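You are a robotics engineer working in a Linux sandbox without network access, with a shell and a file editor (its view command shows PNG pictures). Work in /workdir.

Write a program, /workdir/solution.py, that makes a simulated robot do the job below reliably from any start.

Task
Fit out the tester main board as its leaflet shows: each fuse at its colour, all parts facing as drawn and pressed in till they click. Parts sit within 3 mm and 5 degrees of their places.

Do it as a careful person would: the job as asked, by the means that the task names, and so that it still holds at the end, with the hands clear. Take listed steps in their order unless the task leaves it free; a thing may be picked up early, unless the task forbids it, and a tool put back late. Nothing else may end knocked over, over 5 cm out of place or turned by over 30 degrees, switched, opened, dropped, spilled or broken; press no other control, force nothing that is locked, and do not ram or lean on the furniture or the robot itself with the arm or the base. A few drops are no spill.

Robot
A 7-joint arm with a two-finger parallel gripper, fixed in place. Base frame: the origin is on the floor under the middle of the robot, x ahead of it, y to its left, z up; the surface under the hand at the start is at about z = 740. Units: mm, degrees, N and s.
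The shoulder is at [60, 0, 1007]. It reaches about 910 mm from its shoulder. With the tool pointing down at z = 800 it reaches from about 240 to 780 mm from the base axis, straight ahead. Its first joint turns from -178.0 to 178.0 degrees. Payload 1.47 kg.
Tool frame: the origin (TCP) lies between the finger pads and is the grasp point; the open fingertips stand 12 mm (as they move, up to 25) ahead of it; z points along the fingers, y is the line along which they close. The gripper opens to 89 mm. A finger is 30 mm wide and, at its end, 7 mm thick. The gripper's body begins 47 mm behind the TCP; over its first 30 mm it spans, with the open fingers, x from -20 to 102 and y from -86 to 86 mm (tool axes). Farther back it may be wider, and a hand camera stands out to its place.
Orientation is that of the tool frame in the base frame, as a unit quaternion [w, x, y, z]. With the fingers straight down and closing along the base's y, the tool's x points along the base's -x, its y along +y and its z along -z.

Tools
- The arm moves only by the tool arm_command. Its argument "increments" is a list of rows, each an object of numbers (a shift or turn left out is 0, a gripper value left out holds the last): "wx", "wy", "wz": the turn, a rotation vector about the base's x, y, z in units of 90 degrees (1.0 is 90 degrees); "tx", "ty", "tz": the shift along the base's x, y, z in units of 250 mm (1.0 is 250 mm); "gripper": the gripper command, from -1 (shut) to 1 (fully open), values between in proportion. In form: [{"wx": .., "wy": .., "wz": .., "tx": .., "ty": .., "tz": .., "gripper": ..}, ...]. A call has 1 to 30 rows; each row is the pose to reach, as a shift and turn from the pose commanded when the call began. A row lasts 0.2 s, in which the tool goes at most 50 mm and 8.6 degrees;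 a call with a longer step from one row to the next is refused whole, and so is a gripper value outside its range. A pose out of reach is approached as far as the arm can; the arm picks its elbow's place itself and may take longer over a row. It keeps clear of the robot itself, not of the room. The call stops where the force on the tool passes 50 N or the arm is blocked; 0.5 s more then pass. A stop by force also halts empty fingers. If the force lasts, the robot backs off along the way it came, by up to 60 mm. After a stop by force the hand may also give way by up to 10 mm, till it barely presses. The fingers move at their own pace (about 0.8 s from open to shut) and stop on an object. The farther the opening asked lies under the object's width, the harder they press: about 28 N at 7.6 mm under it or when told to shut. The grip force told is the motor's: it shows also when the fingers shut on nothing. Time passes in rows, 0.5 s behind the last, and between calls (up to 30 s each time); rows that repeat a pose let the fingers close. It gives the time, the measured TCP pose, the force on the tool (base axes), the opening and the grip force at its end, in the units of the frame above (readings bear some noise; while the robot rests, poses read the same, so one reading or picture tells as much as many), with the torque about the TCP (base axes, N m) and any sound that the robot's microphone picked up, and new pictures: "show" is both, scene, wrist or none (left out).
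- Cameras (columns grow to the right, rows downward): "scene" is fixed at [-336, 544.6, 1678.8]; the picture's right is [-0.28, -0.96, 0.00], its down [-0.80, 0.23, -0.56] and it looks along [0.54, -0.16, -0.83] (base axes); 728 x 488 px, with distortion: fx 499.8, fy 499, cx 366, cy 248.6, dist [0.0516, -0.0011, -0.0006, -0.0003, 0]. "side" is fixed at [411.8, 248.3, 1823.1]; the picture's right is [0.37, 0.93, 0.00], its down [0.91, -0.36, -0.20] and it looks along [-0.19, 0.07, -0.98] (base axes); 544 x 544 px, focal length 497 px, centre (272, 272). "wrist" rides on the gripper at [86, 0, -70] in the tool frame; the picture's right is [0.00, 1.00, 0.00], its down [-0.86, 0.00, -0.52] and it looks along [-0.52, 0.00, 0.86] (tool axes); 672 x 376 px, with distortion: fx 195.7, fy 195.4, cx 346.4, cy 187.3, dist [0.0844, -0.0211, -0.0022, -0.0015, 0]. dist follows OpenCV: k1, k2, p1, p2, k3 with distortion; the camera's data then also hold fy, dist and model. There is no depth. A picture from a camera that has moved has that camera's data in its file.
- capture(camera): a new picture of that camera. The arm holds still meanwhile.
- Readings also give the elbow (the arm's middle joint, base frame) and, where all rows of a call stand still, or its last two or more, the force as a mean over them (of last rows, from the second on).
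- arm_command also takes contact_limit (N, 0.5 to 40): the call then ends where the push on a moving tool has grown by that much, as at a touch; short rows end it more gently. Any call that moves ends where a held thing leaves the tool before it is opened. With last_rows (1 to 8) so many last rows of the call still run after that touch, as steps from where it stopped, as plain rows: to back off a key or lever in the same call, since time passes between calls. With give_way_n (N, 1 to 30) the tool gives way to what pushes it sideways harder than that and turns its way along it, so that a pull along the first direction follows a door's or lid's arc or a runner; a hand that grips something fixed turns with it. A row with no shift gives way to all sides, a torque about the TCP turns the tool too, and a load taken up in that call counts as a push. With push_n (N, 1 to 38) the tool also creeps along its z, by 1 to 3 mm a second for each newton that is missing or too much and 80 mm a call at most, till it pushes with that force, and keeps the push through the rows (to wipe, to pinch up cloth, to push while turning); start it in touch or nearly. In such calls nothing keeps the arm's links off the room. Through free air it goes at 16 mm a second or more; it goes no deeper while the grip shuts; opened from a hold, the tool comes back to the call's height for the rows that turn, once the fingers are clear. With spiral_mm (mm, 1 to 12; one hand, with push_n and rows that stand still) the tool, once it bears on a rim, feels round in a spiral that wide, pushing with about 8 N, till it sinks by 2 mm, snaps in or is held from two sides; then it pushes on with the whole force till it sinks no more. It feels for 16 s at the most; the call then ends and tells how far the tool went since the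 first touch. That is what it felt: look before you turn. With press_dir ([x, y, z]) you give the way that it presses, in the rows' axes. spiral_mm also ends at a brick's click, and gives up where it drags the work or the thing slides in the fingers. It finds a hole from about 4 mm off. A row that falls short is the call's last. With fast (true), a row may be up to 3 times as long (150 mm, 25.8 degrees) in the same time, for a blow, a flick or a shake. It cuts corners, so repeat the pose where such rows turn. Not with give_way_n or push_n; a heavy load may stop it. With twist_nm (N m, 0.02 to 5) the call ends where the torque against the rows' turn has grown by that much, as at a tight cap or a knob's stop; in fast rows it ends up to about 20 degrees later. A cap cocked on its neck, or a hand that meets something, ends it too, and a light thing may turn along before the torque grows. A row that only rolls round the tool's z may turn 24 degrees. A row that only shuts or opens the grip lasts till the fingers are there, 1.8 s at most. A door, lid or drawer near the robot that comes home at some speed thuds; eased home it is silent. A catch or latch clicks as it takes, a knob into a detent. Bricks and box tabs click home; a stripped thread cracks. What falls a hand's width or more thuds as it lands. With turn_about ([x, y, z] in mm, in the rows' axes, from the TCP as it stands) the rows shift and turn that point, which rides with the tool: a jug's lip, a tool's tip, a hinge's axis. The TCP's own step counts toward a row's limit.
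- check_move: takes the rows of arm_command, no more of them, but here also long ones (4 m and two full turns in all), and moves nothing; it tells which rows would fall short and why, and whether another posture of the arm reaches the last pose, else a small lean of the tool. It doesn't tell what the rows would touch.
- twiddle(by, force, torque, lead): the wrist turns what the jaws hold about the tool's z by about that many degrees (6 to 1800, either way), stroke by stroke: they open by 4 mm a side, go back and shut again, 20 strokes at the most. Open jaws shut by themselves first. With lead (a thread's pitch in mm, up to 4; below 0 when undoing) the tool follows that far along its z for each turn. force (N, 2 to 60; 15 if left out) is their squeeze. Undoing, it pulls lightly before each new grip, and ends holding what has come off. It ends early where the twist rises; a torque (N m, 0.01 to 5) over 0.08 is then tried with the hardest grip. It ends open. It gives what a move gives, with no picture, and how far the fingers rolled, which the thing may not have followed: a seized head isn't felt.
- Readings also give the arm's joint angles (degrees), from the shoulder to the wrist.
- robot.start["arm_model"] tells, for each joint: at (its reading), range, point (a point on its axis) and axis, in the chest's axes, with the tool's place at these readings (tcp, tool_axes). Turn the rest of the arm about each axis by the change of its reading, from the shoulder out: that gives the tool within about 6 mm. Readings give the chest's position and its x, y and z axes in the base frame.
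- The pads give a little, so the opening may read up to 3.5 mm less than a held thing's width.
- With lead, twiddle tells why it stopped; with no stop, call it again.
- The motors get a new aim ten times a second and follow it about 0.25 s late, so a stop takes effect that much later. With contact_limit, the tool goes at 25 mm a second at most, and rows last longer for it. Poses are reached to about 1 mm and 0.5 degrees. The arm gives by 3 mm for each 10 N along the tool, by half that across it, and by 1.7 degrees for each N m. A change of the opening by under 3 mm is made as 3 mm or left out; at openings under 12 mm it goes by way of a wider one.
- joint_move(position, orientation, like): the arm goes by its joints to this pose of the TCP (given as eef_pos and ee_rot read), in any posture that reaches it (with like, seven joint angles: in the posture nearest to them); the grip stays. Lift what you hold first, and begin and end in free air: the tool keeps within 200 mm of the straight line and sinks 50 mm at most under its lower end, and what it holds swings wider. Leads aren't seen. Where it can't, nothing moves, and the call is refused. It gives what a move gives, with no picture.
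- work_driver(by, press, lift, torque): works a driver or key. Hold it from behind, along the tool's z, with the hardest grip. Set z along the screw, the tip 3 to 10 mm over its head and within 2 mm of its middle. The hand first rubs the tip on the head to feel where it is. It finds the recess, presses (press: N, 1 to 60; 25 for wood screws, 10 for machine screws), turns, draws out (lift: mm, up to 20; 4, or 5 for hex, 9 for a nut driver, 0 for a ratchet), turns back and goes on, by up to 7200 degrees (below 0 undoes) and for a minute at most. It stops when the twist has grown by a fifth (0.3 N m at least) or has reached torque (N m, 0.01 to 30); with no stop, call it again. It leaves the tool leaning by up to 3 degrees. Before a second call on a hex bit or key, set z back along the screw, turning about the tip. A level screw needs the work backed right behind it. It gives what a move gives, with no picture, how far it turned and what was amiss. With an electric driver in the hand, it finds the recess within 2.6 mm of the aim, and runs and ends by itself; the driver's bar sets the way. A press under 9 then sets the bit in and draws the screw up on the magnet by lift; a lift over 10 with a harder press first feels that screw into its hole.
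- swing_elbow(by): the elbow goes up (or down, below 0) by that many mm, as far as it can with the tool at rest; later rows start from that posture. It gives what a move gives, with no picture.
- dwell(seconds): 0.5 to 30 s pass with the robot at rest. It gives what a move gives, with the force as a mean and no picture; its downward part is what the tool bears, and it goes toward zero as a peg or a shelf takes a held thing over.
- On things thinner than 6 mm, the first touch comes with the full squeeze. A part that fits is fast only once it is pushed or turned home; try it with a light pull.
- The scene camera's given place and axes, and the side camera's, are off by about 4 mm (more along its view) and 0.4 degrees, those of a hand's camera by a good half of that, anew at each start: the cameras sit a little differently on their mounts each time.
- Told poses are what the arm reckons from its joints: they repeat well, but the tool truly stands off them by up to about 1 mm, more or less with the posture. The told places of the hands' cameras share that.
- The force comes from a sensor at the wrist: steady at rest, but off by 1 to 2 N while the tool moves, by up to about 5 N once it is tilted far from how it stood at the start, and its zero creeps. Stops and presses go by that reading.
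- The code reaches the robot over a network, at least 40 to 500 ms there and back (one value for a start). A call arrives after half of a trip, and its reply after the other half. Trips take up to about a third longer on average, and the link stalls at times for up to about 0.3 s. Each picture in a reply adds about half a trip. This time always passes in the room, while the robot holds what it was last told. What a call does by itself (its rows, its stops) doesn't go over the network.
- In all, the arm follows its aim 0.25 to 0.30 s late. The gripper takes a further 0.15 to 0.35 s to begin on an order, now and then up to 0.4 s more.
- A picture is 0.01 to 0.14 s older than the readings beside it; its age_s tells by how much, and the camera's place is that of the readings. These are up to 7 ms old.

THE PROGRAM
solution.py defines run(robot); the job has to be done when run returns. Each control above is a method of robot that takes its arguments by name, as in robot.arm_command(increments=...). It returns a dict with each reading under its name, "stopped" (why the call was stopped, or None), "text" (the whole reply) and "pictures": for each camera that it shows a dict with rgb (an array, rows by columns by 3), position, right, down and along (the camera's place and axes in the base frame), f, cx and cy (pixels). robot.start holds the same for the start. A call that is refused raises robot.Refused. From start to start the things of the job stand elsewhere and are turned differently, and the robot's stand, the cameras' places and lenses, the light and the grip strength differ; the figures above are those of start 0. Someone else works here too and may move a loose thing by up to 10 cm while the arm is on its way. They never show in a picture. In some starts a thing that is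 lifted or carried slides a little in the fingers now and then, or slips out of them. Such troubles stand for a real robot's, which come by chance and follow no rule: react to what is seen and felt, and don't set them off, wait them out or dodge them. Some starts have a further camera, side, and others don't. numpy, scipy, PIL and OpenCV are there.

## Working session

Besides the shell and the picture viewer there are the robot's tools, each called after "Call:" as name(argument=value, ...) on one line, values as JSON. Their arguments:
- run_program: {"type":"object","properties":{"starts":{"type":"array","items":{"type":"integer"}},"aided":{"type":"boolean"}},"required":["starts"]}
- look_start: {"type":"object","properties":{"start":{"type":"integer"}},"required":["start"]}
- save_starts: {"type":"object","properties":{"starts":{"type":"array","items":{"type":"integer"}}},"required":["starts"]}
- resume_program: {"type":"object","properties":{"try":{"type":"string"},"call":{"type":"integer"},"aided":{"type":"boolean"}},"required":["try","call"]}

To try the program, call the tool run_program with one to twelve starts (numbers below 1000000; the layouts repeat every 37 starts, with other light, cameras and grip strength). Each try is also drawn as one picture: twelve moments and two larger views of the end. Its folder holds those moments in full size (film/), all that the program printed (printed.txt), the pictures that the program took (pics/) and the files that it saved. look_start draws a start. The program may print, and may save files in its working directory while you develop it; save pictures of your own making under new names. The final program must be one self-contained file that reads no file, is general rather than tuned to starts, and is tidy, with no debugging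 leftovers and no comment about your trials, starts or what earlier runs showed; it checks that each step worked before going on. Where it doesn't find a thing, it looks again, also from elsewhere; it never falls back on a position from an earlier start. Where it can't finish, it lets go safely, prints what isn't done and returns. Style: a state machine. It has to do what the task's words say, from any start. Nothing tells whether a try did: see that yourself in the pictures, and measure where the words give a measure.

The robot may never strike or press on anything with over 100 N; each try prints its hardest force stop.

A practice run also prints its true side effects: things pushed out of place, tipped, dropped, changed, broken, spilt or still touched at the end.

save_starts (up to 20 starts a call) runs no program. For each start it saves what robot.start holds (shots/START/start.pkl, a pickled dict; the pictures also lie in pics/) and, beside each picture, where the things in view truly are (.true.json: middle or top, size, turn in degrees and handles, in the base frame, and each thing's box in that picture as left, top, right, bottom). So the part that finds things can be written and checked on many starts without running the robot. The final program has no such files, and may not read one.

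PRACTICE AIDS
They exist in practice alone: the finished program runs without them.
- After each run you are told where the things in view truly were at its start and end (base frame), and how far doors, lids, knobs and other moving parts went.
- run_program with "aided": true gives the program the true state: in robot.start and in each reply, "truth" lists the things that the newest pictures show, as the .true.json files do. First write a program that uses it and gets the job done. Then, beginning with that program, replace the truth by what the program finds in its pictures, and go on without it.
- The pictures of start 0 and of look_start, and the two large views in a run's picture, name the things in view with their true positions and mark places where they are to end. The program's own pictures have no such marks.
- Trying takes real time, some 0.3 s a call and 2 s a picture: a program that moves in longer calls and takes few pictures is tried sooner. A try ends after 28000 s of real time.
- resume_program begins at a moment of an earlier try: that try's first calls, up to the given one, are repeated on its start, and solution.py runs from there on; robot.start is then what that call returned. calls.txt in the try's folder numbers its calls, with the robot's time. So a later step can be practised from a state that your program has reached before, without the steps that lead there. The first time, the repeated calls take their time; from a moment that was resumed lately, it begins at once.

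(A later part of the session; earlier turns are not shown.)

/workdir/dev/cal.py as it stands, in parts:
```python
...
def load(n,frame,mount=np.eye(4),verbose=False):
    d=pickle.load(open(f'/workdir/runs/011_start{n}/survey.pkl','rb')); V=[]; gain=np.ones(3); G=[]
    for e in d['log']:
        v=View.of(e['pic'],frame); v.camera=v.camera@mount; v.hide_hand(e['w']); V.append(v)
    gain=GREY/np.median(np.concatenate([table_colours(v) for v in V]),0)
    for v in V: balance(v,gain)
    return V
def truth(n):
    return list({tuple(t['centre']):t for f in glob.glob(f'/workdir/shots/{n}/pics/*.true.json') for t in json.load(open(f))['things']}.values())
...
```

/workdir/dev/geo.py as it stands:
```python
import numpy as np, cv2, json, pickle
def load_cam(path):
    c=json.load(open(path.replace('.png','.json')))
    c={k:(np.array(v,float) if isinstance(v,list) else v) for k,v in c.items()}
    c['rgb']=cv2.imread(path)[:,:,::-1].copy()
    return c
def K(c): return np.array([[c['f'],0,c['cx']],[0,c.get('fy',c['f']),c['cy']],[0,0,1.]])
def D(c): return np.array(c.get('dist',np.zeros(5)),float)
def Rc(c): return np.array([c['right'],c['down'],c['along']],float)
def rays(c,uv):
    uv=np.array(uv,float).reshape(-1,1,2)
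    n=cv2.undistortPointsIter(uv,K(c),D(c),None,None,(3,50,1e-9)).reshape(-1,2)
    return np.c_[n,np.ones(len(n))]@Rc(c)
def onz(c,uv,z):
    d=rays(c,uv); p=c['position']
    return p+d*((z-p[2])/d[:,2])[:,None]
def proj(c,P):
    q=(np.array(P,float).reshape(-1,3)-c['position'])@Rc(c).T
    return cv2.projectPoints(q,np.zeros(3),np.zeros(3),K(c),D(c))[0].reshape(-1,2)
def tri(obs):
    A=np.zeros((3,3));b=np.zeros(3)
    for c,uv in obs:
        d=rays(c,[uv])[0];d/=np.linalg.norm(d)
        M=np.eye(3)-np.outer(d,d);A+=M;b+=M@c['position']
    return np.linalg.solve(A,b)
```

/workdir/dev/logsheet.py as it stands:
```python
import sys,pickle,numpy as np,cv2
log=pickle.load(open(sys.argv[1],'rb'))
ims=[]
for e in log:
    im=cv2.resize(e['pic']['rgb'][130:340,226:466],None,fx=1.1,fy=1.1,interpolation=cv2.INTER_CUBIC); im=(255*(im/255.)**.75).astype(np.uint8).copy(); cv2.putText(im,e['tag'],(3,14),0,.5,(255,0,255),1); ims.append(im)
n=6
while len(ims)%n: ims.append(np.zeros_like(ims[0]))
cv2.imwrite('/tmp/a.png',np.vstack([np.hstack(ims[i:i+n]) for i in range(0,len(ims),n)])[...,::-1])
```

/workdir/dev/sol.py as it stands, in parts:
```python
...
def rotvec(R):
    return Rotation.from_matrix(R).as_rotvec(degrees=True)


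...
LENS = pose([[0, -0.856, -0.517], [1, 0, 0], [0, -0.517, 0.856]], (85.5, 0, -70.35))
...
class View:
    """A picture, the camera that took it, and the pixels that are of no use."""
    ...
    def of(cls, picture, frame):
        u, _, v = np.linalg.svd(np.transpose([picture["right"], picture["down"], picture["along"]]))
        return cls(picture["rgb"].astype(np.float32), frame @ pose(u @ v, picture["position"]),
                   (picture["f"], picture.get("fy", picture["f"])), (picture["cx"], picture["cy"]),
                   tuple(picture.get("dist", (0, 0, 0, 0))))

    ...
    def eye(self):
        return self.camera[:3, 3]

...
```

```bash
cd /workdir; cat runs/010_start0/printed.txt | head -60; cat runs/010_start0/calls.txt | head -100 | cut -c1-150
```

```text
relay
low 736.9935672913954
jm [ 92.5 -18.9   9.6 163.7 -91.   41.3 135.8] [-3.9 -0.3  3.8 -0.   0.6 -1.2 -0.2] [-0.4 -0.1  0.2] 6.3 None
down [ -69.9 -153.9   14.4] F [ 0.6 -0.3  0.2] w 41.7 t 9.1 [  87   10   17  158 -111   52  164] []
shut [ -69.8 -153.8   14.6] F [ 0.4 -0.4  0.3] w 27.9 t 11.7 [  87   10   17  158 -111   52  164] []
low 750.8427770183922
jm [ 71.7  15.2   0.4 111.6  15.1  85.3  21.5] [-0.1 -0.2  0.1  0.2  0.1 -0.1  0.1] [ 0.1 -0.2  0. ] 18.1 None
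STOP stopped in row 1: the force on the tool changed by as much as was asked; the commanded pose now lies on the row's line, as far along as the tool got
touch [ -70.1 -126.9   26.1] F [-0.9 -0.1  0.3] w 27.9 t 22.2 [ 71  26   2 116  16  70  18] ["stopped in row 1: the force on the tool changed by as much as was asked; the commanded pose now lies on the row's line, as far along as the tool got"]
jm [ 82.2 -12.1   0.7 142.5   0.2  49.6  37.8] [-0.1  0.1  0.  -0.1  0.2  0.1 -0.3] [-0.2  0.1  0.2] 28.7 None
down [ -69.5 -145.1   30.2] F [-0.1 -0.1  0.2] w 42.0 t 31.6 [ 81   4   2 148  -1  28  39] []
shut [ -69.6 -145.    30.4] F [0.1 0.1 0.1] w 27.9 t 34.1 [ 81   4   2 148  -1  28  39] []
jm [ 63.9   6.2  -0.  117.6  -0.   56.2  18.9] [-1.8  0.1  1.7 -0.1 -0.2  0.   0.1] [ 0.7 -0.3  0.3] 38.5 None
above [ 3.3 18.4 57. ] F [-0.1  0.4 -0.3] w 27.9 t 41.5 [ 62  17   2 124  -1  40  20] []
STOP stopped in row 5: it sank and bears again, or is held from two sides; the commanded pose is now the measured one
spiral [ 3.3 20.4 47.3] F [-1.   0.3 -0.3] w 27.9 t 58.7 [ 60  19   4 121   0  42  19] ['the tool went since the first touch: [1.2, 1.2, -5.8]', 'heard: snap', 'stopped in row 5: it sank and bears again, or is held from two sides; the commanded pose is now the measured one']
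open [ 3.2 20.5 47.3] F [-0.5  0.1 -0.1] w 38.1 t 60.5 [ 60  19   4 121   0  42  19] []
term
low 736.8935672913931
jm [106.6  45.8 -42.2  85.6  11.2 112.3 156.2] [-1.1 -0.8  1.5  0.2 -0.7 -0.3  0.9] [-0.2 -0.2  0.3] 66.9 None
down [-17.2 -92.7  23.3] F [-0.8 -5.4 27. ] w 45.3 t 69.9 [103  56 -36  86  14 103 159] []
shut [-15.1 -90.3  23.7] F [ 3.6 -0.5 26.5] w 31.2 t 72.4 [103  56 -36  86  14 103 158] []
low 743.9927770183924
jm [ 71.5  16.3   0.4 111.3  15.   84.6  21.2] [ 0.3 -0.1 -0.2  0.1  0.1 -0.1  0.1] [-0.3 -0.3  0.3] 79.7 None
STOP stopped in row 1: the force on the tool changed by as much as was asked; the commanded pose now lies on the row's line, as far along as the tool got
touch [ -69.8 -122.8   23.9] F [-1.6  0.1 -0.6] w 31.2 t 83.5 [ 71  27   2 115  16  71  18] ["stopped in row 1: the force on the tool changed by as much as was asked; the commanded pose now lies on the row's line, as far along as the tool got"]
jm [ 82.2 -11.3   0.7 143.1   0.2  48.1  37.8] [ 0.3  0.2 -0.2 -0.1 -0.3  0.2  0.1] [-0.3 -0.3 -0.6] 90.3 None
down [ -69.8 -144.7   23.4] F [ 0.1  0.4 -0.2] w 45.3 t 93.1 [ 81   5   2 148   0  27  37] []
shut [ -69.8 -144.7   23.6] F [ 0.1  0.4 -0.1] w 31.5 t 95.7 [ 81   5   2 148   0  27  37] []
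jm [ 59.7  -9.8   0.2 137.3   0.   52.5  14.8] [-0.3 -0.1  0.2  0.1 -0.1 -0.1  0.1] [ 0.5 -0.4  0.2] 100.3 None
above [ 59.1 -59.4  48. ] F [-0.5 -0.2 -0.3] w 31.5 t 103.1 [ 58   4   2 144   0  32  15] []
spiral [ 63.2 -61.2  36.3] F [-4.7 -3.3  7.6] w 31.2 t 121.4 [ 56   7   3 142   1  35  14] ['the tool went since the first touch: [1.5, -4.6, -3.9]']
open [ 63.5 -61.4  36.2] F [-0.6  0.1  0. ] w 40.8 t 123.7 [ 56   7   3 142   1  35  14] []
fuse
[-0.  -3.6 12.3  1. ] [  0.   16.9 -12.2   1. ]
jm [88.1 27.5  0.5 95.5 10.8 92.5 15.6] [-2.1  0.   2.5 -0.1 -1.  -0.   0.6] [ 0.8 -0.3  0.3] 128.9 None
down [-171.9 -161.6   16. ] F [-1.6  0.1 -0.2] w 44.1 t 133.2 [86 38  4 99  9 79 15] []
shut [-171.8 -161.7   16.2] F [-1.5  0.2 -0.2] w 29.1 t 135.7 [86 38  4 99  9 79 15] []
jm [  74.8  -16.5   -7.5  154.8 -109.1   19.7  123.5] [-1.4 -0.1  1.3 -0.   0.3 -0.6 -0.1] [-0.5 -0.2  0.4] 142.7 None
above [  3.8 -45.2  44.9] F [ 0.3 -0.4  0. ] w 29.1 t 145.5 [  77    5   -5  152 -136   30  159] []
STOP stopped in row 5: it sank and bears again, or is held from two sides; the commanded pose is now the measured one
spiral [  3.3 -48.2  26.4] F [0.3 0.7 1.1] w 29.1 t 150.5 [  79   11   -1  155 -141   49  171] ['the tool went since the first touch: [-2.7, -1.3, -16.0]', 'heard: snap', 'stopped in row 5: it sank and bears again, or is held from two sides; the commanded pose is now the measured one']
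open [  3.3 -48.4  26.4] F [ 0.2 -0.4  0.1] w 39.3 t 152.3 [  79   11   -1  155 -141   49  171] []
1 6.3 s joint_move
2 7.5 s arm_command
3 9.1 s arm_command
4 9.3 s capture
5 11.7 s arm_command
6 12.9 s arm_command
7 13.1 s capture
8 14.5 s arm_command
9 18.1 s joint_move
10 19.4 s arm_command
11 20.8 s arm_command
12 22.2 s arm_command
13 22.4 s capture
14 24.0 s arm_command
15 25.4 s arm_command
16 25.6 s capture
17 27.0 s arm_command
18 28.7 s joint_move
19 30.0 s arm_command
20 31.6 s arm_command
21 31.8 s capture
22 34.1 s arm_command
23 35.4 s arm_command
24 35.6 s capture
25 37.0 s arm_command
26 38.5 s joint_move
27 39.9 s arm_command
28 41.5 s arm_command
29 41.7 s capture
30 58.7 s arm_command
31 59.0 s capture
32 60.5 s arm_command
33 61.7 s arm_command
34 62.0 s capture
35 63.2 s arm_command
36 66.9 s joint_move
37 68.2 s arm_command
38 69.9 s arm_command
39 70.1 s capture
40 72.4 s arm_command
41 73.7 s arm_command
42 73.9 s capture
43 75.3 s arm_command
44 79.7 s joint_move
45 80.9 s arm_command
46 82.3 s arm_command
47 83.5 s arm_command
48 83.7 s capture
49 85.5 s arm_command
50 86.9 s arm_command
51 87.2 s capture
52 88.5 s arm_command
53 90.3 s joint_move
54 91.5 s arm_command
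55 93.1 s arm_command
56 93.4 s capture
57 95.7 s arm_command
58 96.9 s arm_command
59 97.2 s capture
60 98.7 s arm_command
61 100.3 s joint_move
62 101.5 s arm_command
63 103.1 s arm_command
64 103.4 s capture
65 121.4 s arm_command
66 121.7 s capture
67 123.7 s arm_command
68 124.9 s arm_command
69 125.1 s capture
70 126.3 s arm_command
71 128.9 s joint_move
72 131.5 s arm_command
73 133.2 s arm_command
74 133.4 s capture
75 135.7 s arm_command
76 137.0 s arm_command
77 137.2 s capture
78 138.7 s arm_command
79 142.7 s joint_move
80 143.9 s arm_command
81 145.5 s arm_command
82 145.8 s capture
83 150.5 s arm_command
84 150.8 s capture
85 152.3 s arm_command
86 153.6 s arm_command
87 153.9 s capture
```

```bash
cd /workdir/dev; python3 logsheet.py ../runs/010_start0/log.pkl; cat leaf.py
```

```text
from geo import *
u=np.array([.707,-.707,0]);up=np.array([0.36,0.36,0.86]); L=np.array([410,565,870.])
def ortho(c,O,a,b,w,h,s):
    X,Y=np.meshgrid((np.arange(int(w*s))/s-w/2),(np.arange(int(h*s))/s-h/2))
    P=O+X[...,None]*a-Y[...,None]*b
    uv=proj(c,P.reshape(-1,3)).reshape(*X.shape,2).astype(np.float32)
    return cv2.remap(c['rgb'],uv[...,0],uv[...,1],cv2.INTER_CUBIC)
if __name__=='__main__':
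    ims=[]
    for n in (2,3,4,6,7,8,10,11):
        c=load_cam(f'../runs/004_start0/pics/{n:03d}_wrist.png')
        im=c['rgb'][::-1,::-1][110:376,190:460]
        ims.append(cv2.resize(im,None,fx=2.6,fy=2.6,interpolation=cv2.INTER_CUBIC))
    cv2.imwrite('/tmp/a.png',np.vstack([np.hstack(ims[:2]),np.hstack(ims[2:4])])[...,::-1])
    cv2.imwrite('/tmp/b.png',np.vstack([np.hstack(ims[4:6]),np.hstack(ims[6:])])[...,::-1])
```

View /tmp/a.png

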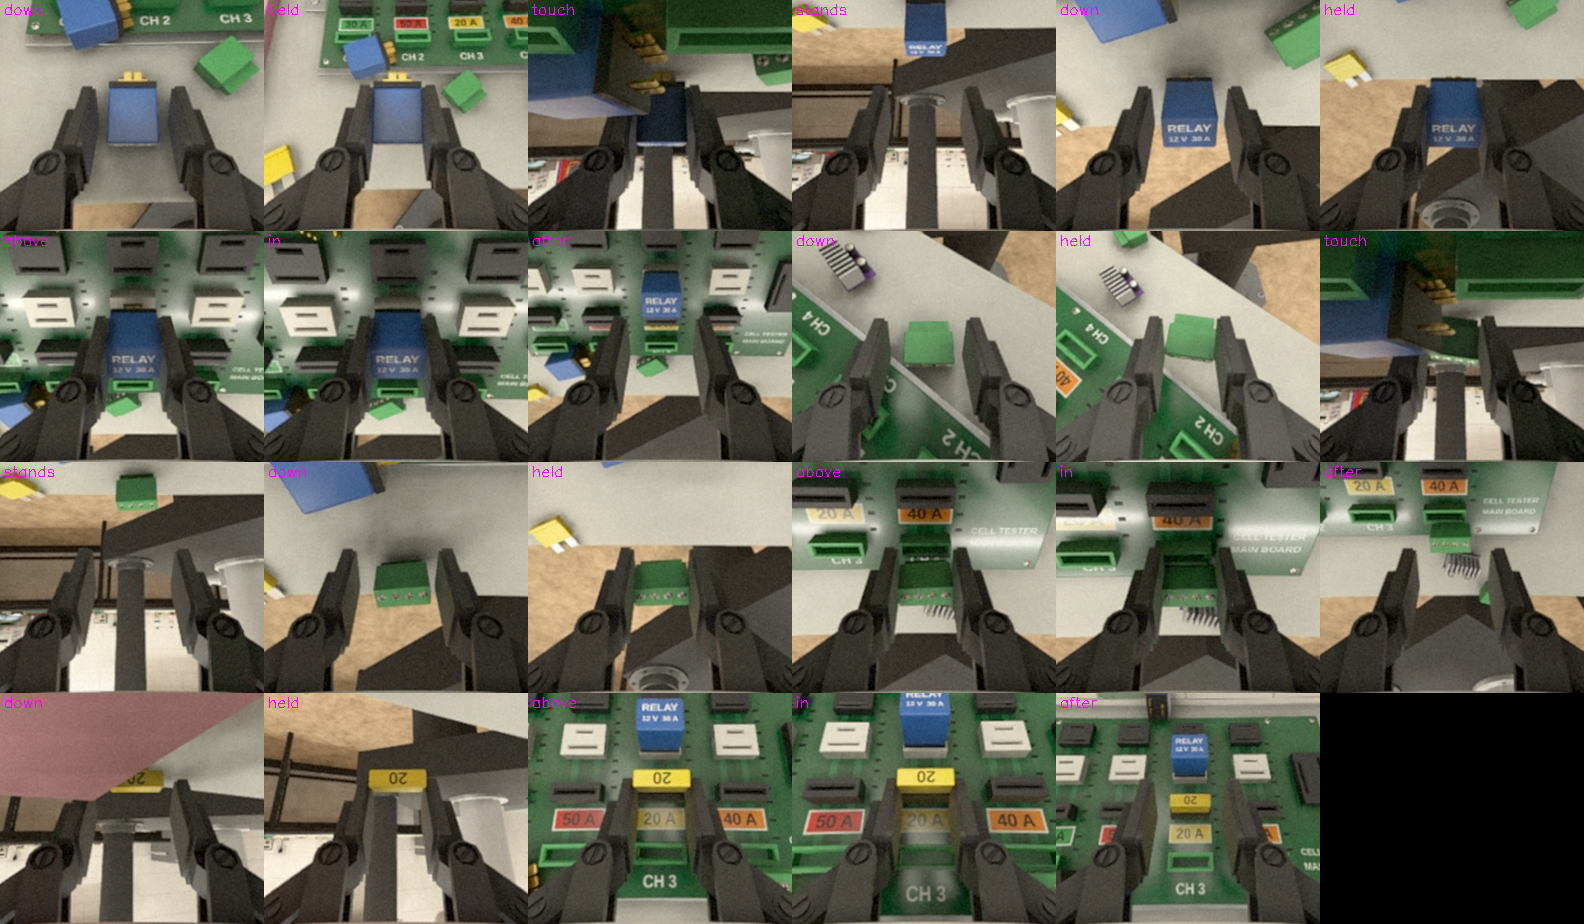

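```bash
cd /workdir/dev; ls /tmp/*.pkl; python3 - <<'E'
from cal import *
import collections
t=truth(0); print(t[0])
ys=collections.defaultdict(list)
for n in range(27):
    for t in truth(n): ys[t['name'].split()[-1]].append((t['yaw'],t['tilt']))
for k,v in ys.items(): v=np.array(v); print(k,len(v),v[:,0].min(),v[:,0].max(),np.histogram(v[:,1],[0,5,20,45,70,85,95,110,135,170,181])[0])
d=pickle.load(open('../runs/011_start0/survey.pkl','rb')); e=d['log'][3]; print(e['p'],e['q'],{k:v for k,v in e['pic'].items() if k!='rgb'})
for n in (0,1,2,4):
    d=pickle.load(open(f'../runs/011_start{n}/survey.pkl','rb'))
    D=[];A=[]
    for e in d['log']:
        T=View.of(e['pic'],np.eye(4)).camera@inv(LENS); q=e['q']; D.append(T[:3,3]-e['p']); A.append(rotvec(T[:3,:3]@Rotation.from_quat([*q[1:],q[0]]).as_matrix().T))
    print(np.mean(D,0),np.std(D,0),np.mean(A,0),np.std(A,0))
E
```

```text
/tmp/det0.pkl
/tmp/det1.pkl
/tmp/det10.pkl
/tmp/det12.pkl
/tmp/det13.pkl
/tmp/det2.pkl
/tmp/det20.pkl
/tmp/det21.pkl
/tmp/det24.pkl
/tmp/det4.pkl
/tmp/det6.pkl
/tmp/det9.pkl
/tmp/items.pkl
{'name': 'load module', 'centre': [226.0, 291.0, 754.0], 'size': [32.0, 24.0, 28.0], 'yaw': 120.0, 'tilt': 0, 'foot_top_z': [740.0, 768.0], 'box': [398, 243, 415, 262]}
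module 108 -177.0 178.0 [84  1  1  2  0 14  0  1  2  3]
relay 108 -178.0 180.0 [ 4  0  0  1  0 96  2  5  0  0]
fuse 108 -167.0 170.0 [36  1  0  1  1 69  0  0  0  0]
block 108 -178.0 179.0 [ 7  0  0  2  4 95  0  0  0  0]
[177.7, 368.1, 859.1] [-0.117, 0.824, 0.523, 0.183] {'position': array([198.7, 410.9, 959.1]), 'right': array([ 0.91, -0.42, -0.  ]), 'down': array([-0.42, -0.9 ,  0.11]), 'along': array([-0.05, -0.1 , -0.99]), 'f': 195.7, 'cx': 346.4, 'cy': 187.3, 'fy': 195.4, 'dist': array([ 0.08, -0.02, -0.  , -0.  ,  0.  ]), 'model': 'radial', 'age_s': 0.02}
[ 0.57 -0.16  0.15] [0.21 0.25 0.23] [0.   0.1  0.04] [0.06 0.04 0.07]
[-0.43 -0.08 -0.05] [0.16 0.21 0.22] [-0.06 -0.11 -0.07] [0.05 0.05 0.06]
[0.67 0.06 0.2 ] [0.23 0.21 0.27] [-0.02 -0.01  0.07] [0.06 0.06 0.06]
[0.46 0.66 0.13] [0.17 0.19 0.22] [-0.    0.02 -0.03] [0.06 0.06 0.04]
```

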